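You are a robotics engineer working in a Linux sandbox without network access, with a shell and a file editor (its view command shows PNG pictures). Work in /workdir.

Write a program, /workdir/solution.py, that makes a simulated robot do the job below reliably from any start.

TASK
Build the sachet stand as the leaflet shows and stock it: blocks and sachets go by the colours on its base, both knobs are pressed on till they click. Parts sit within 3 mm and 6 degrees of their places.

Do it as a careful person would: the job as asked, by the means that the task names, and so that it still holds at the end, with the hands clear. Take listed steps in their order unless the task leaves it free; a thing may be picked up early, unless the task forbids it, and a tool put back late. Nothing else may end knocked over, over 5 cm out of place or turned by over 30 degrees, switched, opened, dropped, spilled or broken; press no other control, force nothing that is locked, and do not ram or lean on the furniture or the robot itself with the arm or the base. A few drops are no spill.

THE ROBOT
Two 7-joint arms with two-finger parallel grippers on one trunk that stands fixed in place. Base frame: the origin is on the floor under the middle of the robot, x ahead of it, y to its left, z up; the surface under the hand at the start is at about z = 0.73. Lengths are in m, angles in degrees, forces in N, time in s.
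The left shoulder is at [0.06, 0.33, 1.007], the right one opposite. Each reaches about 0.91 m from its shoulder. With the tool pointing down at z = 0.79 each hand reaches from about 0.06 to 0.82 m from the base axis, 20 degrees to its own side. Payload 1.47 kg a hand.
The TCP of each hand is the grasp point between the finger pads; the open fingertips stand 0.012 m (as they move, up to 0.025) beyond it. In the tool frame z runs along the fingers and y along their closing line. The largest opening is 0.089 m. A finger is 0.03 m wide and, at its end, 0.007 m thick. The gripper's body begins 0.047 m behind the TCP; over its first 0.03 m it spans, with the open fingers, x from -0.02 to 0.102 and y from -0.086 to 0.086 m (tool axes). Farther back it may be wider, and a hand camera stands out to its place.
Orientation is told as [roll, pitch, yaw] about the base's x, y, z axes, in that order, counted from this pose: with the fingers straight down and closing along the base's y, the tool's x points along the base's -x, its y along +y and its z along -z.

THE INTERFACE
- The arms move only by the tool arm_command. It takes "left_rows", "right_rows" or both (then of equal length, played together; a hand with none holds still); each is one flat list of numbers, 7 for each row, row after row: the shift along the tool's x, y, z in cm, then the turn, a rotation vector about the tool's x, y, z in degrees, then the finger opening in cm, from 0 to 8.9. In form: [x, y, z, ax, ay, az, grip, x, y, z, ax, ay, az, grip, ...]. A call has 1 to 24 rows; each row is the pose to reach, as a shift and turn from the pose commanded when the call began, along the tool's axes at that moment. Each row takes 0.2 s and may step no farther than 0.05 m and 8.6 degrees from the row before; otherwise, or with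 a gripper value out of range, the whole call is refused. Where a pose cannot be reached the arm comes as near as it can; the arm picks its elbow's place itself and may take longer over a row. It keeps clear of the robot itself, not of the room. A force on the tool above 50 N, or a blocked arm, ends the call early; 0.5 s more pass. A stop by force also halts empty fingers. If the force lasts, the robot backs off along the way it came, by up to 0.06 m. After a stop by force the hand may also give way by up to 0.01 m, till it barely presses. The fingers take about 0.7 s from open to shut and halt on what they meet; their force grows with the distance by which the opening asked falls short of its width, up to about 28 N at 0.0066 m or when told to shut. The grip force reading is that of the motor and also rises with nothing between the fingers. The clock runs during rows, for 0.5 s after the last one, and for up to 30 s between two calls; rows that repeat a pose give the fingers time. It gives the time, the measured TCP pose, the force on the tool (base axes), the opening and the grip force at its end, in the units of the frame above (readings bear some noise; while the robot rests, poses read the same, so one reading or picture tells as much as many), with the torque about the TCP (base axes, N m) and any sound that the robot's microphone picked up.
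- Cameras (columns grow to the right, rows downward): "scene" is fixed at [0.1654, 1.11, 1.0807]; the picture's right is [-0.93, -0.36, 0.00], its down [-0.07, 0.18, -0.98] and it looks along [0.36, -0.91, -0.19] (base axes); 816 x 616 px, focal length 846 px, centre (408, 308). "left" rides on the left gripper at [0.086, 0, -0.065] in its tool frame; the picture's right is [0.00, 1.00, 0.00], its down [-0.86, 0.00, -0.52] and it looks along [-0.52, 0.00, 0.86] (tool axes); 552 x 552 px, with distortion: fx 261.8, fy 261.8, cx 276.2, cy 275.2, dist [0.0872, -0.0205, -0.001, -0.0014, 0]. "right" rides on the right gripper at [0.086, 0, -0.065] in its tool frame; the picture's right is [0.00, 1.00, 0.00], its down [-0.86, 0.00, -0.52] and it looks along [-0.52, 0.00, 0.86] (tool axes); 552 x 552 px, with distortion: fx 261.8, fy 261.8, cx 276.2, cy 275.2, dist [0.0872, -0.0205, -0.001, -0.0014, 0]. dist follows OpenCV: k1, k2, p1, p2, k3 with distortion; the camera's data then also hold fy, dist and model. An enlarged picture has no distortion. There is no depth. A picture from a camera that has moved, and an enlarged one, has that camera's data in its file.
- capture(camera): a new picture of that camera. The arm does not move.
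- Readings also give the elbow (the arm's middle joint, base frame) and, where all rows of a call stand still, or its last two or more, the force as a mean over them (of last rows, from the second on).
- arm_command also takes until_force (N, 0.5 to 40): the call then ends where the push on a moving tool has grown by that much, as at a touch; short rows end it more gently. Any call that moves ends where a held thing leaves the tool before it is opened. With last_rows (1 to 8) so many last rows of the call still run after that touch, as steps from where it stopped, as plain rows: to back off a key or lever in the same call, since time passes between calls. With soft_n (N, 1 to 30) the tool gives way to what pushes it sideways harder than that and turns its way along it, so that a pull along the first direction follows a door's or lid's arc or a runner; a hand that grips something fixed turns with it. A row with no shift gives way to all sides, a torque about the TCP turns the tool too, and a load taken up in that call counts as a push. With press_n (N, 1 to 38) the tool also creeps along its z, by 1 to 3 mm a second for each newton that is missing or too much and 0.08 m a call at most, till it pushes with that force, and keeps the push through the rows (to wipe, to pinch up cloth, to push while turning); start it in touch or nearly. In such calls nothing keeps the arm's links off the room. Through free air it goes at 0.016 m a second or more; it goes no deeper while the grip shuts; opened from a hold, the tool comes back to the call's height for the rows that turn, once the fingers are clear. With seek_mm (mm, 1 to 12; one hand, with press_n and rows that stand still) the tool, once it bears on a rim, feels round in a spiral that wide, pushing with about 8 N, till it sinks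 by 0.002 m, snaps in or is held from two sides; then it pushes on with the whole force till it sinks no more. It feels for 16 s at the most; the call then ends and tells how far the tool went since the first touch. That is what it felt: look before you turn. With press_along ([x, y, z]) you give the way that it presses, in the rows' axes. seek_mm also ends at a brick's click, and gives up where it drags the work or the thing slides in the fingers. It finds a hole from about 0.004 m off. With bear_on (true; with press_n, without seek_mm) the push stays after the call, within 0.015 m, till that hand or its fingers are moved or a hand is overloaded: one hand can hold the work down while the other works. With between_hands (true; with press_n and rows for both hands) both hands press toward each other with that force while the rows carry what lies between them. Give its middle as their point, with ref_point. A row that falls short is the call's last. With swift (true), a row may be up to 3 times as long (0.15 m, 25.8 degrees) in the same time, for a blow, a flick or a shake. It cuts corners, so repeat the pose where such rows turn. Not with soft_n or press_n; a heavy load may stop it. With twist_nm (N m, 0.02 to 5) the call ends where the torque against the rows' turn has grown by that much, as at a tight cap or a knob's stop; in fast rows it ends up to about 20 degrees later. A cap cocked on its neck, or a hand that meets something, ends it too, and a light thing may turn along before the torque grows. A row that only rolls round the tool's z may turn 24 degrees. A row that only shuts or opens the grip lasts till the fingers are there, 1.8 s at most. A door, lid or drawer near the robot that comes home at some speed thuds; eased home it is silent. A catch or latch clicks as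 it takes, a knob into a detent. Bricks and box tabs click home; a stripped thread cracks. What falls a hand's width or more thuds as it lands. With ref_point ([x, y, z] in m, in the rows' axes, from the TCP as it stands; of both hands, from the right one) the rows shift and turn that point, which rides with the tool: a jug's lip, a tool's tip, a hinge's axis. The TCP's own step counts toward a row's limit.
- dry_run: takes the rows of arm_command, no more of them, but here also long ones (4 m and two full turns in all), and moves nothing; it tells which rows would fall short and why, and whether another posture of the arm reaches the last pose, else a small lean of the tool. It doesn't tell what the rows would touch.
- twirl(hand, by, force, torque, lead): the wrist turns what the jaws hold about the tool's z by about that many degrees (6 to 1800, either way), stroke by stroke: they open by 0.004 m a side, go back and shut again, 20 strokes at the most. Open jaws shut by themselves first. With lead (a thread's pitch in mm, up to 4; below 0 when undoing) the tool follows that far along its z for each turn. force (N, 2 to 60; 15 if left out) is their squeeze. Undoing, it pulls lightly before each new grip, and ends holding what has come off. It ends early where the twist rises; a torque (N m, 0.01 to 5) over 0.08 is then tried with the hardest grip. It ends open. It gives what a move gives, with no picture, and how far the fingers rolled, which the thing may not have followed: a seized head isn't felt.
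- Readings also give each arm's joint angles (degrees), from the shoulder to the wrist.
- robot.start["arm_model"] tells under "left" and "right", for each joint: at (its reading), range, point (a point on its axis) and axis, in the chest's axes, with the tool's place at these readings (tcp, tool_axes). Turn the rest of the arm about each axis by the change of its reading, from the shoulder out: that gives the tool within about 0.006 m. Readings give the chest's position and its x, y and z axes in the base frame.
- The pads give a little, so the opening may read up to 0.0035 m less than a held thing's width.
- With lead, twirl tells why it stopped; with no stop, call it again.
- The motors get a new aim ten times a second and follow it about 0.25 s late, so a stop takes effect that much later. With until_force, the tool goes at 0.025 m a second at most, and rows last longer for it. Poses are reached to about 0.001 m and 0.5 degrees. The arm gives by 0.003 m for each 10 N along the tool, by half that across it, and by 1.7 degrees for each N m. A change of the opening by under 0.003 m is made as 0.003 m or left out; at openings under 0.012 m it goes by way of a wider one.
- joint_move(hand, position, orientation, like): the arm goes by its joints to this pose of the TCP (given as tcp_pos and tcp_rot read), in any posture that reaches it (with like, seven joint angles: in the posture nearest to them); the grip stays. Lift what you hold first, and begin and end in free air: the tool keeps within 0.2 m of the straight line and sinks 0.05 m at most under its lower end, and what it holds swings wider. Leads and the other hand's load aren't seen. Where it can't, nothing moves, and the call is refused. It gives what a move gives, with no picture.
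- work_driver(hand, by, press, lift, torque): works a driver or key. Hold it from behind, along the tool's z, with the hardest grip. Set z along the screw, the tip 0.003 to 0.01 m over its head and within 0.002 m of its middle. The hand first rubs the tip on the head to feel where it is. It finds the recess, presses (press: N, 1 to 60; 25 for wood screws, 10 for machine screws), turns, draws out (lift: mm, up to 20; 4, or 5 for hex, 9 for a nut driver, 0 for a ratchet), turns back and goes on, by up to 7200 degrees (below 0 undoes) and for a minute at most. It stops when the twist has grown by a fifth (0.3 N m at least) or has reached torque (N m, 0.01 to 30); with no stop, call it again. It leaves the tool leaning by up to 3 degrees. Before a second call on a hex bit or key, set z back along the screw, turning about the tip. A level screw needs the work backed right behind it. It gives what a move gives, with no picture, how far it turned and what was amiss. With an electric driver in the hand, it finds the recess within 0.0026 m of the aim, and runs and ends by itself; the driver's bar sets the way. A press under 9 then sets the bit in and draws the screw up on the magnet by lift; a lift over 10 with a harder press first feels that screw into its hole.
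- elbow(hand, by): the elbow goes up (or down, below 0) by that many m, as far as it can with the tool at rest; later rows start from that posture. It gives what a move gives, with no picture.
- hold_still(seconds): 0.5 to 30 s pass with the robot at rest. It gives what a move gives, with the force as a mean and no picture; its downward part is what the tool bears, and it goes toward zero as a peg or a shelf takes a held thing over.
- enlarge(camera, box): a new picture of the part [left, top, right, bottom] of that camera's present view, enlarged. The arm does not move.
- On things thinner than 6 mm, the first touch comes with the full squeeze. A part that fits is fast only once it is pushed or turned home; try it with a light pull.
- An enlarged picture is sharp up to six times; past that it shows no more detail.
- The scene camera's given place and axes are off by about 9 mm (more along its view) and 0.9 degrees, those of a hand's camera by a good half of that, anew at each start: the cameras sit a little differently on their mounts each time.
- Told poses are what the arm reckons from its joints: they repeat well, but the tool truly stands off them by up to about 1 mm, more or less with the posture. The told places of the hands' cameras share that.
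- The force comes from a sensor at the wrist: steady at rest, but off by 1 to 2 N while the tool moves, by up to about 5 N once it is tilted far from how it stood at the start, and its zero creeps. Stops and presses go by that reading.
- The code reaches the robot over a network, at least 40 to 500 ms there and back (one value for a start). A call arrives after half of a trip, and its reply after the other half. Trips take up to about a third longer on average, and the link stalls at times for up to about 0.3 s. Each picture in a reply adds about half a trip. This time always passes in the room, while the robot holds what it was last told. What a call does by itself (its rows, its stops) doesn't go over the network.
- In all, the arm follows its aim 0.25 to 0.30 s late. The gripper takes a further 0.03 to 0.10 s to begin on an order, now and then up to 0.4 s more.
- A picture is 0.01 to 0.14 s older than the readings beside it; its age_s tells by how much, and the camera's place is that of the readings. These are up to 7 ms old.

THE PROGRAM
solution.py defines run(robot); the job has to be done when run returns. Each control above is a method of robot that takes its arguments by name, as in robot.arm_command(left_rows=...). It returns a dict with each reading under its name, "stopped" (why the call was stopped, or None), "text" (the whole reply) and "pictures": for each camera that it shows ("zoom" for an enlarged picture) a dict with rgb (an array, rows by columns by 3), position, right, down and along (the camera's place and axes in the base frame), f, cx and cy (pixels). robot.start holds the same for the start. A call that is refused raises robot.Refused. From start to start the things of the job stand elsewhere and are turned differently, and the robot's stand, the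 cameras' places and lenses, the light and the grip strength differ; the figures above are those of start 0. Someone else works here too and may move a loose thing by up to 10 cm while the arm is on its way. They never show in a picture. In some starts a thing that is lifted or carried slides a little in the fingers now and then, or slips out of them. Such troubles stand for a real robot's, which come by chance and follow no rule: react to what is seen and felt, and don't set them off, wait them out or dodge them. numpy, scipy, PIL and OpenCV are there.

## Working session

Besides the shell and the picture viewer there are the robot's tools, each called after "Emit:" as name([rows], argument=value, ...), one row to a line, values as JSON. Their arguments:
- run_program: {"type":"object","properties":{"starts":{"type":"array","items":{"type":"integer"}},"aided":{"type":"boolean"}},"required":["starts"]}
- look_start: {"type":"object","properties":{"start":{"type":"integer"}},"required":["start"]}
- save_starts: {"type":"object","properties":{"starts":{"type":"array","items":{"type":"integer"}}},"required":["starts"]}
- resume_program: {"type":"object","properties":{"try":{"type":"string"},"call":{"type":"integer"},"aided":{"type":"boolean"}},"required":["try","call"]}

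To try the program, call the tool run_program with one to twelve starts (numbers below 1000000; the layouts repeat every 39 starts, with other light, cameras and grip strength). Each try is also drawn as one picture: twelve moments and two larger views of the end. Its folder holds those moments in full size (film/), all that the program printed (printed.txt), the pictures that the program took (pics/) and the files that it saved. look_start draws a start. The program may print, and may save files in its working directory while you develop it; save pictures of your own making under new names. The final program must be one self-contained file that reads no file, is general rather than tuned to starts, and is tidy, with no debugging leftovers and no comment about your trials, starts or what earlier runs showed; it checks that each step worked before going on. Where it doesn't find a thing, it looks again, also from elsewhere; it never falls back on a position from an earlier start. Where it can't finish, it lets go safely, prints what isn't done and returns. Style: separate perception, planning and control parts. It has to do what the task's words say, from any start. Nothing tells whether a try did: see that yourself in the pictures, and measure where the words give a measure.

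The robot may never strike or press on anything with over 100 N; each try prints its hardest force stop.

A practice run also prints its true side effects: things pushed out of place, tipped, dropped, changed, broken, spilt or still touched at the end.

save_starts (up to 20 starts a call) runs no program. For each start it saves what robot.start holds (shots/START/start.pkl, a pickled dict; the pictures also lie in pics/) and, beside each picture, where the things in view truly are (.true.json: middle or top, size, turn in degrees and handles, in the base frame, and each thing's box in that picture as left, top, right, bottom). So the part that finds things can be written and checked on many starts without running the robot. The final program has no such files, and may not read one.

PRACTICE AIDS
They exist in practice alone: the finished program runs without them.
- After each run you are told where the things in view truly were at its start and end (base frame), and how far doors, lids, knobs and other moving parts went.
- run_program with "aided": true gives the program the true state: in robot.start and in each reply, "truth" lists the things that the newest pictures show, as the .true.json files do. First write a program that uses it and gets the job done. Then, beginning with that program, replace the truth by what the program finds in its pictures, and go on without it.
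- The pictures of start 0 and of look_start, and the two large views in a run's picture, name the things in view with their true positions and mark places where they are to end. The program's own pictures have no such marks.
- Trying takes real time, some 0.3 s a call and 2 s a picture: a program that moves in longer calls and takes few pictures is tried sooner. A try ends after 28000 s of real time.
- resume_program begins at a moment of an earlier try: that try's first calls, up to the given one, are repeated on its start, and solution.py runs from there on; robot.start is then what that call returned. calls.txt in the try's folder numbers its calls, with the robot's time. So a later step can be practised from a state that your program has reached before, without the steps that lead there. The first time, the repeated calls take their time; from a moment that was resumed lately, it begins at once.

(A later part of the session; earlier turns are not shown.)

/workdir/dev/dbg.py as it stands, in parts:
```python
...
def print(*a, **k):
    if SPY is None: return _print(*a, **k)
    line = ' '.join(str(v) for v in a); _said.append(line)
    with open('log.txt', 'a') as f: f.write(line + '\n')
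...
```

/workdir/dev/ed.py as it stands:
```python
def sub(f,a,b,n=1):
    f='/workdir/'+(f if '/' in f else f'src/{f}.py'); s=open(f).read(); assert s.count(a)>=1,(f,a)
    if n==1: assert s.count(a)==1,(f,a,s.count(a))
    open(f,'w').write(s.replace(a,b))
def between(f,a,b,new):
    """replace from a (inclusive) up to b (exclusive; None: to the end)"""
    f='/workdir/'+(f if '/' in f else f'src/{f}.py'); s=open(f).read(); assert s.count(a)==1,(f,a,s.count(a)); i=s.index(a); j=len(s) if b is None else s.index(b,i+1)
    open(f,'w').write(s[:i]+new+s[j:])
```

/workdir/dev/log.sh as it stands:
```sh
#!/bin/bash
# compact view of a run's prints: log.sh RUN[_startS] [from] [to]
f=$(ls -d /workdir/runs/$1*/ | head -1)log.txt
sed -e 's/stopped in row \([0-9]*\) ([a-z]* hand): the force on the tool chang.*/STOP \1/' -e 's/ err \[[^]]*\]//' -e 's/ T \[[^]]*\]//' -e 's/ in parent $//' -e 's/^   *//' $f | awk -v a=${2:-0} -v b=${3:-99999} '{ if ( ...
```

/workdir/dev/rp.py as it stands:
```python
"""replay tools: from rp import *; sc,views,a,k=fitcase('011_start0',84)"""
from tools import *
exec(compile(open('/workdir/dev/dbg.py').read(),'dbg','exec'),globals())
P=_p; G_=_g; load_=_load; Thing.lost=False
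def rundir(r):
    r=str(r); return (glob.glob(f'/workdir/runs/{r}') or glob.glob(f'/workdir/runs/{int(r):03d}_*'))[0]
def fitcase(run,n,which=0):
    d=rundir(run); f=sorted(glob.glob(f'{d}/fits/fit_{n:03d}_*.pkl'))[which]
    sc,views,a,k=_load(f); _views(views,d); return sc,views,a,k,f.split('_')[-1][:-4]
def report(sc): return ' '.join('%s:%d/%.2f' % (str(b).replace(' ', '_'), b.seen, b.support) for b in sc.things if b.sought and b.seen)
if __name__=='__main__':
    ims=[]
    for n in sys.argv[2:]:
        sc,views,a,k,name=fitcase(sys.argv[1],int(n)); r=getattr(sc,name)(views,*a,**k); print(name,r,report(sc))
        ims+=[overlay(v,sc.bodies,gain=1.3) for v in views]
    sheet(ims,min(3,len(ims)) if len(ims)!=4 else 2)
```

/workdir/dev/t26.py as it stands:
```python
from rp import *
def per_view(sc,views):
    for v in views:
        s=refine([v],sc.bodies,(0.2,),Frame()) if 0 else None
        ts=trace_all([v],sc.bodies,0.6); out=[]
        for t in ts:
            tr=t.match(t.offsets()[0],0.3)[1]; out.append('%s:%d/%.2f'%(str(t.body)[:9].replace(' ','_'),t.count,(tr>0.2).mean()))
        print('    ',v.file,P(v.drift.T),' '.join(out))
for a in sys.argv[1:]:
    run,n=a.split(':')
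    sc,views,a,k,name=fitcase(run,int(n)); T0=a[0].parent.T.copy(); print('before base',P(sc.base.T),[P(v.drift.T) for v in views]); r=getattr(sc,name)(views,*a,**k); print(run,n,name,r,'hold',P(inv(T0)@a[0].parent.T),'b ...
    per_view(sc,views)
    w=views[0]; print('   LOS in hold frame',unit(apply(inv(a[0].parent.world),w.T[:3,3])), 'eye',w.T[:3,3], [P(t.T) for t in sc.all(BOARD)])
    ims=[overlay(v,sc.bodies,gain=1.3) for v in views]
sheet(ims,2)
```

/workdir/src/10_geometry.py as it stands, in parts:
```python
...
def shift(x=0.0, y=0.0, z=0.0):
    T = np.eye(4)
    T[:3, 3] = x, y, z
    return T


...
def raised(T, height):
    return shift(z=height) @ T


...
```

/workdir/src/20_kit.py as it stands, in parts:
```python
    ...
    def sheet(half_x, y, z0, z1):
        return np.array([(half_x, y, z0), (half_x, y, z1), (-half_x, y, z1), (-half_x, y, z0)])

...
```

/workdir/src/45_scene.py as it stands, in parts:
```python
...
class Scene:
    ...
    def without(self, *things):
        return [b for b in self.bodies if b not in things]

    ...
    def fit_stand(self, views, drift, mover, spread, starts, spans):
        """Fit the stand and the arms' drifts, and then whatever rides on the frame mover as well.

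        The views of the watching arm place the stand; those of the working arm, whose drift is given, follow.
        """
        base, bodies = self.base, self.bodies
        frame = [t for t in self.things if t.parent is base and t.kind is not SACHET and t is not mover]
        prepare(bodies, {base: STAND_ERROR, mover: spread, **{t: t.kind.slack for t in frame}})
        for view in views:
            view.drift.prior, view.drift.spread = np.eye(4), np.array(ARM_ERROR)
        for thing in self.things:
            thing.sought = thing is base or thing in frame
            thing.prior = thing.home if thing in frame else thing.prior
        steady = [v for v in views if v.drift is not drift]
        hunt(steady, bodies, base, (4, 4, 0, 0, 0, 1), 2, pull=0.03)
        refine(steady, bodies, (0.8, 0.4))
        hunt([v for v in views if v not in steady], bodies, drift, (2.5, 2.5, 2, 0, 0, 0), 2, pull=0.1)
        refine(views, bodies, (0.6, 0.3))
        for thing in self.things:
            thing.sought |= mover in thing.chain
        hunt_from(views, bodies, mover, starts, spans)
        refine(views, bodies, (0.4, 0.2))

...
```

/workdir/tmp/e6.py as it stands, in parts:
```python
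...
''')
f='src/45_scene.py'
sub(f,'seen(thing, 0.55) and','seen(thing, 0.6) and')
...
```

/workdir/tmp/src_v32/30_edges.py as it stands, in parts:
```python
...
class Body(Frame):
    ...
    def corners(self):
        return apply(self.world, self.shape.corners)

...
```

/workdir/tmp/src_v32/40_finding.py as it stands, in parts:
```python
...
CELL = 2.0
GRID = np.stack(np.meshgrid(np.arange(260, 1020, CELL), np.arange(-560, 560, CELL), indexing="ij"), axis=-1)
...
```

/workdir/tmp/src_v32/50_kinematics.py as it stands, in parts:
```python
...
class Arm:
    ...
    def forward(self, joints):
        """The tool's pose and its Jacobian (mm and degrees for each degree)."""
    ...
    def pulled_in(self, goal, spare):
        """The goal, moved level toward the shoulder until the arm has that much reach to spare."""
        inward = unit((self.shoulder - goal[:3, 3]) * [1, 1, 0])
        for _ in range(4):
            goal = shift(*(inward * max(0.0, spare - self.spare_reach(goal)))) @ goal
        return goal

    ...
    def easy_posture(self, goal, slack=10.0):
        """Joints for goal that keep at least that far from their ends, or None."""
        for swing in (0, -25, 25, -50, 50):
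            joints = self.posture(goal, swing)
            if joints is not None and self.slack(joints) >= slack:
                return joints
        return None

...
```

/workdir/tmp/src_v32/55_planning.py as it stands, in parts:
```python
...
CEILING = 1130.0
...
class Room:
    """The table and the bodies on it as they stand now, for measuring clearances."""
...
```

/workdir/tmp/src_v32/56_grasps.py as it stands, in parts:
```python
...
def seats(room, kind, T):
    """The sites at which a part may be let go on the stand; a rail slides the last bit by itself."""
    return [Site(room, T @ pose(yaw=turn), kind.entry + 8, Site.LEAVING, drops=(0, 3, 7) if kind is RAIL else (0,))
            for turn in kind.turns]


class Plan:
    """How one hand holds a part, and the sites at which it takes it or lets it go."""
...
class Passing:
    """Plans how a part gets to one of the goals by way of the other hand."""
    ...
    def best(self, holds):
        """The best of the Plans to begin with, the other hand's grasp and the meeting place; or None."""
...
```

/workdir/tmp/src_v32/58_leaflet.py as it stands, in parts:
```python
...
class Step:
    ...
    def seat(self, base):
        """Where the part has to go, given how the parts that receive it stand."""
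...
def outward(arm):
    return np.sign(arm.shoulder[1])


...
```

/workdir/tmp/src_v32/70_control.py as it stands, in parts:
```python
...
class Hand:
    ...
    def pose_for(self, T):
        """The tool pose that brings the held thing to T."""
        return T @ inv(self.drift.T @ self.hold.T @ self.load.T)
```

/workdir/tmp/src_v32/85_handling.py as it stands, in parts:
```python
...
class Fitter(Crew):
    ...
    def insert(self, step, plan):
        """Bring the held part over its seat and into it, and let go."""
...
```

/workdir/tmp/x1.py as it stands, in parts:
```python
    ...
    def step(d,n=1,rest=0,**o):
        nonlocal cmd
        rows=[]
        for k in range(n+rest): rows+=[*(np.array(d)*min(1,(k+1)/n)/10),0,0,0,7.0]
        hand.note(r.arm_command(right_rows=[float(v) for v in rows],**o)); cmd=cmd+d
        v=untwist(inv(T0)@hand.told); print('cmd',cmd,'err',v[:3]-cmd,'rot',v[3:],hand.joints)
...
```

```bash
cd /workdir; cat > tmp/e.py <<'E'
import sys; sys.path.insert(0,'dev')
from ed import *
sub('45_scene','drift, (2.5, 2.5, 2, 0, 0, 0), 2, pull=0.1)','drift, (4.5, 4.5, 2, 0, 0, 0), 2, pull=0.15)')
E
python3 tmp/e.py; dev/log.sh 031_start33 355 392 | cut -c1-190 | head -70; ./py dev/t26.py 031_start33:355
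```

```text
fit_355_measure 4.8s base:480/0.72 end_board:577/0.94 end_board:415/0.88 side_rail:571/0.88 side_rail:553/0.86 red_block:144/0.92 green_block:28/0.96 blue_block:174/0.97 True
miss (1.0 -0.2 54.9 | -0.0 -0.2 -0.3) hold (1.5 -0.2 -2.1 | 1.0 0.0 0.3) drift (-1.0 -0.3 0.5 | -0.0 -0.0 -0.0) (0.2 -0.2 -1.3 | 0.1 0.0 0.0) base (611.6 50.1 730.0 | -0.0 0.0 85.6)
#356 572s l [657.2  82.4 817.7] F [0.7, 2.3, -0.4] w 0.0061 STOP 19  
low (-1.5 -0.4 16.4 | -0.4 -0.0 0.1)
#357 573s l [657.3  82.2 817.9] F [0.5, 1.2, -0.6] w 0.0061 STOP 4 ( 
low (-2.2 -0.4 16.3 | 0.0 0.5 0.1)
#358 574s l [657.6  82.3 817.3] F [0.5, 2.9, -0.2] w 0.0061 STOP 4 ( 
low (-0.9 0.4 15.9 | 0.0 0.2 0.0)
#359 576s l [657.6  82.4 817.2] F [0.6, 2.0, -0.1] w 0.0061 STOP 4 ( 
low (-2.4 0.8 15.8 | 0.0 0.1 0.0)
#360 577s l [658.1  82.5 816.9] F [-0.4, 2.6, 0.3] w 0.0061 STOP 3 ( 
low (-1.5 -0.3 15.5 | 0.0 0.1 -0.1)
#361 578s l [657.6  82.6 816.8] F [1.3, 1.9, -0.3] w 0.0061 STOP 4 ( 
low (-1.3 1.4 15.4 | 0.1 0.1 0.0)
#362 580s l [657.7  82.3 816.9] F [1.2, 1.8, -0.2] w 0.0061 STOP 3 ( 
low (-2.9 0.1 15.5 | 0.1 0.2 0.0)
#363 581s l [658.   82.6 816.4] F [0.7, 1.6, 0.2] w 0.0061 STOP 4 ( 
low (-0.5 0.1 15.1 | 0.0 -0.0 -0.1)
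#364 582s l [657.1  82.6 816.5] F [1.9, 1.4, -0.2] w 0.0061 STOP 4 ( 
low (-2.5 1.4 15.1 | 0.1 0.1 0.1)
#365 584s l [657.6  82.6 816.4] F [1.3, 1.8, -0.3] w 0.0061 STOP 3 ( 
low (-2.4 -1.3 15.0 | 0.0 0.1 0.0)
fit_371_measure 19.7s base:455/0.75 end_board:598/0.25 end_board:415/0.88 side_rail:605/0.84 side_rail:536/0.66 red_block:164/0.96 green_block:32/0.97 blue_block:182/0.91 True
miss (3.8 0.8 58.3 | 0.6 -6.1 0.2) hold (0.9 0.2 -2.6 | 1.7 6.2 0.2) drift (-1.0 -0.1 0.9 | -0.1 0.0 -0.0) (0.1 -0.6 -1.2 | -0.2 0.1 0.3) base (610.4 50.3 730.0 | -0.0 0.0 85.5)
#372 596s l [656.9  80.1 815.9] F [0.6, 0.2, -0.8] w 0.0061 STOP 19  
low (-0.9 0.3 14.7 | -0.1 -0.4 -0.1)
#373 598s l [656.5  79.2 816.2] F [1.2, 1.3, -0.1] w 0.0061 STOP 3 ( 
low (-0.0 0.7 14.8 | 0.2 0.0 -0.0)
#374 599s l [656.4  78.8 816. ] F [2.1, 1.9, -0.1] w 0.0061 STOP 4 ( 
low (-1.0 -0.0 14.4 | 0.1 0.3 -0.0)
#375 601s l [656.5  79.3 815.7] F [2.0, 2.1, 0.4] w 0.0061 STOP 4 ( 
low (0.1 -0.3 14.2 | 0.1 0.2 -0.0)
#376 602s l [656.3  79.3 815.6] F [2.4, 1.9, 0.1] w 0.0061 STOP 4 ( 
low (-0.9 1.0 14.1 | 0.2 0.2 -0.0)
#377 603s l [656.6  79.2 815.2] F [0.9, 3.1, 1.1] w 0.0061 STOP 3 ( 
low (-1.0 -1.1 13.7 | -0.2 0.1 -0.1)
#378 605s l [656.2  79.3 814.7] F [2.9, 2.2, 0.1] w 0.0061 STOP 5 ( 
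low (0.7 0.3 13.2 | 0.2 0.1 -0.1)
#379 606s l [656.3  79.3 814.7] F [1.4, 2.0, 0.4] w 0.0061 STOP 4 ( 
low (-1.9 0.5 13.2 | 0.1 0.1 -0.1)
#380 609s l [657.2  78.  807. ] F [-1.2, 0.6, 3.9] w 0.0061  
low (0.8 -0.7 5.3 | 0.0 0.6 -0.2)
#381 610s l [655.9  77.9 804.5] F [1.1, -1.5, 3.3] w 0.0061  
low (1.6 1.5 3.1 | 0.4 -0.1 -0.2)
fit_386_inspect 0.8s base:467/0.86 end_board:560/0.84 end_board:178/0.88 side_rail:301/0.95 side_rail:480/0.92 red_block:130/0.86 green_block:18/0.94 blue_block:113/0.95 True
at (652.6 46.9 747.3 | 0.9 0.6 -94.4) in parent (0.5 -41.8 17.3 | 1.5 -0.2 -179.9)
fitted: side rail
== #386 614s top bar left tilt 0 w30 bite 10 at (0 0 26) z(-0.00 0.00 -1.00) open 48 cost 1.5 sites 2 (0.1s)
fit_388_locate 0.2s top_bar:405/0.96 True
at (443.1 34.4 729.8 | -0.0 0.0 76.3)
fit_390_locate 0.2s top_bar:394/0.94 True
at (442.8 34.3 729.8 | -0.0 0.0 76.2)
#391 622s l [444.2  34.4 757.3] F [0.8, -0.4, -0.5] w 0.048  
#392 shut w 30.1 f 28.1 F [ 0.7 -0.5 -0.3]
before base (611.3 50.4 730.0 | -0.0 0.0 85.6) ['(0.1 -0.4 -1.3 | -0.0 0.1 0.1)', '(-0.9 0.1 0.2 | 0.1 -0.0 -0.0)', '(0.1 -0.4 -1.3 | -0.0 0.1 0.1)', '(-0.9 0.1 0.2 | 0.1 -0.0 -0.0)', '(0.1 -0.4 -1.3 | -0.0 0.1 0.1)']
031_start33 355 measure True hold (0.2 0.1 -0.1 | 0.0 0.2 0.1) base (611.6 50.1 730.0 | -0.0 0.0 85.6)
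     351_zoom (0.2 -0.2 -1.3 | 0.1 0.0 0.0) base:282/0.78 end_board:310/0.91 end_board:172/0.90 side_rail:197/0.93 side_rail:320/0.88 red_block:24/0.96 green_blo:14/0.93 blue_bloc:16/1.00
     352_zoom (-1.0 -0.3 0.5 | -0.0 -0.0 -0.0) base:99/0.47 end_board:9/0.56 side_rail:136/0.62 side_rail:60/0.85 red_block:111/0.89 blue_bloc:155/0.96
     353_zoom (0.2 -0.2 -1.3 | 0.1 0.0 0.0) base:58/0.71 end_board:235/0.97 side_rail:130/0.98 side_rail:40/1.00 blue_bloc:5/1.00
     354_zoom (-1.0 -0.3 0.5 | -0.0 -0.0 -0.0) side_rail:11/1.00
     355_zoom (0.2 -0.2 -1.3 | 0.1 0.0 0.0) base:41/0.85 end_board:32/1.00 end_board:230/0.90 side_rail:97/0.99 side_rail:133/0.78 red_block:8/1.00 green_blo:14/1.00
   LOS in hold frame [ 0.72  0.56 -0.41] eye [ 342.02 -266.2  1049.33] ['(-105.1 0.1 6.0 | -0.0 0.1 -90.3)', '(105.1 0.2 6.0 | -0.0 0.1 -89.7)']
```

```bash
cd /workdir; dev/log.sh 032_start50 455 545 | cut -c1-210 | grep -v '^fit_\|^at \|^low' | head -40; echo; dev/log.sh 032_start52 262 330 | cut -c1-210 | grep -v '^fit_\|^at \|^low' | head -40; echo; grep -c REFUSED runs/0{29,31,32}_*/log.txt | grep -v ':0'; grep -h -B3 -A3 REFUSED runs/032_start40/log.txt | cut -c1-200
```

```text
-- #455 827s hand_over right gives w6 bite 14 at (0 0 -11) z(-0.00 0.00 1.00), taken w6 bite 9 at (-33 0 56) z(-0.00 0.00 -1.00) at (426.6 -23.6 1044.5 | -59.2 -76.0 -80.4) (0.3s)
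REFUSED joint_move it found no way there; nothing moved
the right arm has no free way
-- #456 829s hand_over right gives w6 bite 14 at (0 0 -11) z(-0.00 0.00 1.00), taken w6 bite 9 at (-33 0 56) z(-0.00 0.00 -1.00) at (426.6 -23.6 1044.5 | -59.2 -76.0 -80.4) (0.3s)
REFUSED joint_move it found no way there; nothing moved
the right arm has no free way
-- #456 829s hand_over right gives w6 bite 14 at (0 0 -11) z(-0.00 0.00 1.00), taken w6 bite 9 at (-33 0 56) z(-0.00 0.00 -1.00) at (426.6 -23.6 1044.5 | -59.2 -76.0 -80.4) (0.3s)
REFUSED joint_move it found no way there; nothing moved
the right arm has no free way
-- #456 829s put_away right (0.0s)
#460 848s r [ 560.3 -289.7  781.6] F [0.2, 0.0, 0.0] w 0.006 STOP 19  
-- #462 851s search side rail from [ 560.81 -289.6   751.18] (0.0s)
== #480 873s side rail right tilt 0 w6 bite 14 at (0 0 -11) z(-0.00 0.00 1.00) open 24 cost 0.9 sites 1 (12.8s)
#485 899s r [ 561.8 -289.7  779.9] F [0.3, 0.4, -1.1] w 0.0236  
#486 shut w 6.0 f 22.3 F [ 0.3  0.4 -1.1]
#487 903s r [ 562.2 -289.1  834.5] F [0.0, 0.3, -1.6] w 0.006  
-- #487 903s hand_over right gives w6 bite 14 at (0 0 -11) z(-0.00 0.00 1.00), taken w6 bite 9 at (-33 0 56) z(-0.00 0.00 -1.00) at (426.6 -23.6 1044.5 | -59.2 -76.0 -80.4) (0.3s)
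hold (-1.9 2.2 7.8 | 0.7 -5.9 0.2) drift (0.5 0.6 0.7 | 0.1 0.0 -0.2)
hold (21.7 4.7 0.2 | 0.9 10.8 0.8) drift (0.5 -1.1 0.4 | 0.1 -0.0 -0.3)
#496 924s l [436.6  29.9 985. ] F [-0.7, -0.3, -1.7] w 0.0204  
#497 shut w 6.0 f 22.7 F [ 1.6 -0.5 -1.6]
-- #501 934s insert left tilt 0 open/drop (13, 3) cost 2.2 (0.1s)
miss (-4.1 0.3 75.4 | 0.2 10.4 -0.4) hold (-2.6 -0.6 -4.8 | -0.2 10.4 -0.2) drift (0.7 1.1 -0.7 | -0.0 0.1 -0.1) (0.1 0.5 -2.0 | -0.1 0.2 0.1) base (630.9 104.8 730.0 | -0.0 -0.0 87.1)
the side rail has turned in the fingers
-- #505 940s hand_over left gives w6 bite 9 at (-38 1 50) z(0.18 -0.00 -0.98), taken w6 bite 14 at (0 0 -11) z(-0.00 0.00 1.00) at (438.1 -22.6 1016.5 | -85.3 53.9 40.6) (0.5s)
hold (-18.9 -1.1 0.2 | -0.0 11.7 0.1) drift (-0.6 -1.4 -0.6 | -0.1 -0.0 0.0)
hold (-23.8 -1.1 0.5 | -0.1 11.2 0.2) drift (-0.4 -1.6 -0.7 | -0.1 -0.0 -0.0)
#515 968s r [ 449.5  -38.5 1000. ] F [0.0, 0.4, -0.8] w 0.0196  
#516 shut w 6.0 f 22.1 F [-0.4  0.4 -0.9]
-- #521 980s hand_over right gives w6 bite 14 at (0 0 -11) z(-0.00 0.00 1.00), taken w6 bite 9 at (-33 0 56) z(-0.00 0.00 -1.00) at (426.6 -23.6 1044.5 | -59.2 -76.0 -80.4) (0.3s)
hold (-0.1 -0.8 3.9 | -0.2 2.0 -0.1) drift (0.3 -2.2 -0.2 | -0.2 0.0 0.3)
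hold (-0.8 -0.3 -2.3 | 0.6 0.5 -0.1) drift (0.3 -2.1 0.0 | -0.2 0.0 0.4)
#531 1000s l [ 431.3   33.1 1017.8] F [-0.7, -0.6, -1.3] w 0.0196  
#532 shut w 6.0 f 22.4 F [ 0.4 -0.7 -1.3]
-- #537 1014s insert left tilt 0 open/drop (13, 3) cost 2.2 (0.1s)
miss (-2.8 0.4 77.2 | 0.0 -1.2 0.4) hold (2.0 -0.7 -0.7 | -0.1 -1.5 -0.3) drift (0.7 1.2 -1.3 | 0.0 0.0 -0.1) (0.2 0.6 -1.9 | -0.1 0.2 0.1) base (630.9 104.8 730.0 | -0.0 -0.0 87.1)
#542 1023s l [673.9 131.8 855.2] F [-0.2, -0.1, -1.1] w 0.006  

#262 471s r [679.2  85.1 863.5] F [-0.4, 0.2, -0.2] w 0.0064  {'right hand out of reach, approached as far as the arm can': 'row 2 (row 2: the arm is stretched; short by 0.003 m and 5.0 degrees)'}
#263 472s r [678.7  84.8 864.6] F [-0.2, -0.1, 0.2] w 0.0064  {'right hand out of reach, approached as far as the arm can': 'row 1 (row 1: the arm is stretched; short by 0.005 m and 5.0 degrees)'}
the right arm did not get there (right hand out of reach, approached as far as the arm can)
-- #263 472s hand_over right gives w6 bite 28 at (-21 -1 83) z(0.05 0.01 -1.00), taken w6 bite 28 at (0 0 3) z(-0.00 0.00 1.00) at (432.4 43.9 1022.6 | 78.1 60.3 -54.8) (1.1s)
hold (7.1 0.0 3.5 | -3.2 47.8 -1.3) drift (-0.2 -0.1 0.1 | -0.0 -0.0 0.0)
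hold (15.5 -1.3 6.5 | -3.5 55.0 0.8) drift (-0.3 -0.1 0.1 | 0.0 -0.0 0.1)
#274 494s l [443.8  23.2 975.3] F [2.0, 2.1, 1.5] w 0.0208  
#275 shut w 4.4 f 25.8 F [1.1 2.  1.7]
-- #279 504s hand_over left gives w6 bite 28 at (0 0 3) z(-0.00 0.00 1.00), taken w6 bite 28 at (13 0 87) z(-0.50 0.00 -0.87) at (427.6 45.1 1034.0 | 65.2 -100.3 87.2) (0.2s)
REFUSED joint_move it found no way there; nothing moved
the left arm has no free way
-- #280 506s hand_over left gives w6 bite 28 at (0 0 3) z(-0.00 0.00 1.00), taken w6 bite 28 at (13 0 87) z(-0.50 0.00 -0.87) at (427.6 45.1 1034.0 | 65.2 -100.3 87.2) (0.1s)
REFUSED joint_move it found no way there; nothing moved
the left arm has no free way
-- #280 506s hand_over left gives w6 bite 28 at (0 0 3) z(-0.00 0.00 1.00), taken w6 bite 28 at (13 0 87) z(-0.50 0.00 -0.87) at (427.6 45.1 1034.0 | 65.2 -100.3 87.2) (0.2s)
REFUSED joint_move it found no way there; nothing moved
the left arm has no free way
-- #280 506s put_away left (0.0s)
#283 522s l [490.5 -69.8 821.5] F [0.1, 0.4, 0.2] w 0.004 STOP 16  
#284 524s l [490.6 -69.8 821.4] F [0.2, 0.3, 0.3] w 0.0888  {'heard': 'thud, thud, thud'}
-- #285 526s search green sachet from [489.65 -69.86 782.49] (0.0s)
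REFUSED joint_move it found no way there; nothing moved

runs/032_start40/log.txt:1
runs/032_start50/log.txt:3
runs/032_start52/log.txt:4
the end board slipped out of the fingers
-- #377 726s search end board from [669.79  -8.84 878.94] (0.0s)
   #384 745s r [ 548.4   50.2 1006.1] F [-1.2, -6.4, 7.0] w 0.0888  {'right hand out of reach, approached as far as the arm can': 'row 18 (row 18: the arm would meet the other arm; short by 0.018 m an
REFUSED joint_move it found no way there; nothing moved
   fit_399_recover 8.6s  True
      at (725.5 40.6 730.7 | 39.0 -3.2 -9.6) in parent 
== #399 763s end board right tilt 41 w6 bite 40 at (13 0 151) z(0.26 -0.00 -0.97) open 17 cost 4.0 sites 2 (0.1s)
```

```bash
cd /workdir; sed -n 450,460p runs/032_start50/calls.txt; ls runs/032_start50 | head -30 | tr '\n' ' '; ls runs/032_start50/state_45* runs/032_start52/state_2[78]*; cat dev/cl.py | head -30
```

```text
450 815.1 s arm_command
451 816.5 s arm_command
452 818.5 s arm_command
453 824.1 s arm_command
454 825.6 s arm_command
455 827.1 s arm_command
456 828.8 s arm_command
457 836.0 s arm_command
458 841.5 s arm_command
459 843.0 s arm_command
460 847.5 s arm_command
calls.txt film film.png fits log.txt pics printed.txt solution.py state_032.pkl state_040.pkl state_055.pkl state_064.pkl state_080.pkl state_087.pkl state_102.pkl state_109.pkl state_114.pkl state_121.pkl state_137.pkl state_144.pkl state_160.pkl state_167.pkl state_183.pkl state_190.pkl state_206.pkl state_215.pkl state_230.pkl state_237.pkl state_255.pkl state_267.pkl runs/032_start50/state_455.pkl
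runs/032_start50/state_456.pkl
runs/032_start52/state_279.pkl
runs/032_start52/state_280.pkl
runs/032_start52/state_285.pkl
"""cl.py RUN CALL : show the edge cloud and the result of recover"""
from rp import *
def show(run,n,out='tmp/m.png',go=True,top=5):
    sc,views,a,k,name=fitcase(run,n); th=a[0]; close=[v for v in views if v.focal[0]>300]
    others=sc.without(th); t=time.time(); pts,ways=edge_cloud(close,th.tint,others); print(len(close),'views; cloud',len(pts),'%.1fs'%(time.time()-t))
    tr=pickle.load(open(f'{rundir(run)}/fits/truth_{n:03d}.pkl','rb'))
    cand=[]; pl=Scene.plausible
    def spy(s,v,t,o):
        r=pl(s,v,t,o); cand.append((2*t.matched-t.seen,'%s %s sup %.2f seen %d res %.2f up %.2f %s'%(t.middle.round(),P(t.world).split('|')[1],t.support,t.seen,resemblance(v,t,o),right_way_up(v,t,o+[t]),r))); return r
    Scene.plausible=spy
    r=sc.recover(views,th) if go else None; print(r,P(th.world),th.middle,report(sc))
    Scene.plausible=pl
    for e,l in sorted(cand,key=lambda c:-c[0])[:top]: print('    ',e,l)
    ims=[]
    for v in close[:5]:
        im=np.clip(v.rgb*1.3,0,255).astype(np.uint8)
        if r:
            for p in v.project(apply(th.world,th.shape.points)): cv2.circle(im,(int(p[0]*8),int(p[1]*8)),6,(0,255,255),-1,cv2.LINE_AA,3)
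        ims.append(im)
    im=(close[0].rgb*0.6).astype(np.uint8)
    for p,z in zip(close[0].project(pts),pts[:,2]):
        c=cv2.applyColorMap(np.uint8([[np.clip((z-730)*2.5,0,255)]]),cv2.COLORMAP_JET)[0,0][::-1]
        cv2.circle(im,(int(p[0]*8),int(p[1]*8)),7,[int(x) for x in c],-1,cv2.LINE_AA,3)
    sheet(ims+[im],3,out); return sc,close,th,pts,ways
if __name__=='__main__':
    for n in sys.argv[2:]: show(sys.argv[1],int(n))
```

```bash
cd /workdir; cat > dev/t29.py <<'E'
from rp import *
for run,n in (('032_start50',456),('032_start52',280)):
    b=load_(f'{rundir(run)}/state_{n:03d}.pkl'); h=next(h for h in b.hands if h.load); step=next(s for s in b.steps if not s.done)
    thing=h.load; room=Room(b.scene.without(thing)); goals=seats(room,step.kind,step.seat(b.scene.base))
    _,taken,T=Passing(room,b.hands,step.kind,goals).best([Plan(h,h.grasp,(),0.0)])
    goal=h.arm.pulled_in(shift(y=200*outward(h.arm))@h.pose_for(T),20)
    start,end=(h.arm.pulled_in(raised(X,max(0,CEILING-X[2,3])),30) for X in (h.T,goal))
    j0,j1=h.arm.easy_posture(h.T,5),h.arm.easy_posture(end,5)
    print(run,'now',P(h.T),'z',h.T[:3,2],'\n end',P(end),end[:3,2],'\n',j0,'\n',j1,'\n range',h.arm.low,h.arm.high)
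    for s in np.linspace(0,1,6):
        X=h.arm.forward((1-s)*j0+s*j1)[0]; print('   ',X[:3,3],X[:3,2])
E
./py dev/t29.py
```

```text
032_start50 now (457.0 -24.0 1130.0 | -14.3 130.1 55.9) z [ 0.49  0.7  -0.51] 
 end (426.8 -234.4 1130.0 | -59.2 -76.0 -80.4) [-0.02  1.    0.07] 
 [ 50.97 -27.19 -11.81 140.49  47.97  13.25 163.16] 
 [ -27.46   -4.98    0.97  131.75   76.12  114.19 -142.11] 
 range [-175. -116. -175.   -3. -175.  -95. -175.] [175. 118. 175. 181. 175. 178. 175.]
    [ 457.04  -23.97 1129.96] [ 0.49  0.7  -0.51]
    [ 465.36  -64.61 1071.  ] [ 0.32  0.7  -0.63]
    [ 458.44 -101.67 1040.61] [ 0.15  0.77 -0.62]
    [ 447.41 -135.76 1042.95] [ 0.03  0.88 -0.48]
    [ 438.31 -176.18 1075.65] [-0.02  0.97 -0.23]
    [ 426.76 -234.35 1130.  ] [-0.02  1.    0.07]
032_start52 now (442.6 22.4 1129.7 | 54.0 37.5 -71.4) z [-0.08 -0.87  0.48] 
 end (428.0 242.0 1130.0 | 65.2 -100.3 87.2) [ 0.12 -0.97 -0.21] 
 [  0.69   8.34   9.14 134.94 110.82 109.17  23.67] 
 [ -25.27  -16.92   -0.91  133.48   70.27  101.04 -151.55] 
 range [-175. -116. -175.   -3. -175.  -95. -175.] [175. 118. 175. 181. 175. 178. 175.]
    [ 442.49   22.47 1129.7 ] [-0.08 -0.87  0.48]
    [ 445.01   61.16 1135.59] [-0.09 -0.92  0.37]
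    [ 445.3   102.32 1137.47] [-0.07 -0.97  0.24]
    [ 443.06  146.17 1136.42] [-0.03 -0.99  0.1 ]
    [ 437.63  192.81 1133.55] [ 0.04 -1.   -0.05]
    [ 428.02  242.01 1130.  ] [ 0.12 -0.97 -0.21]
```

```bash
cd /workdir; cat > dev/t30.py <<'E'
from rp import *
ims=[]
for d in sorted(glob.glob('/workdir/runs/032_start*')):
    b=load_(sorted(glob.glob(d+'/state_*.pkl'))[0]); bare=b.scene.bare
    print(d[-7:],'edge',GRID[bare[:,200:360].any(1).argmax(),0,0],end='; ')
    im=np.dstack([bare*160]*3).astype(np.uint8).copy()
    for t in b.scene.bodies:
        h=cv2.convexHull(np.rint((t.corners[:,:2]-GRID[0,0])/CELL)[:,::-1].astype(np.int32)); cv2.polylines(im,[h],True,(255,0,0),1)
    ims.append(im[::-1,::-1])
sheet(ims,3,scale=0.75)
E
./py dev/t30.py
```

```text
start38 edge 448.0; start39 edge 396.0; start40 edge 448.0; start41 edge 448.0; start42 edge 296.0; start43 edge 348.0; start44 edge 498.0; start45 edge 348.0; start46 edge 398.0; start49 edge 448.0; start50 edge 398.0; start52 edge 446.0; 
```

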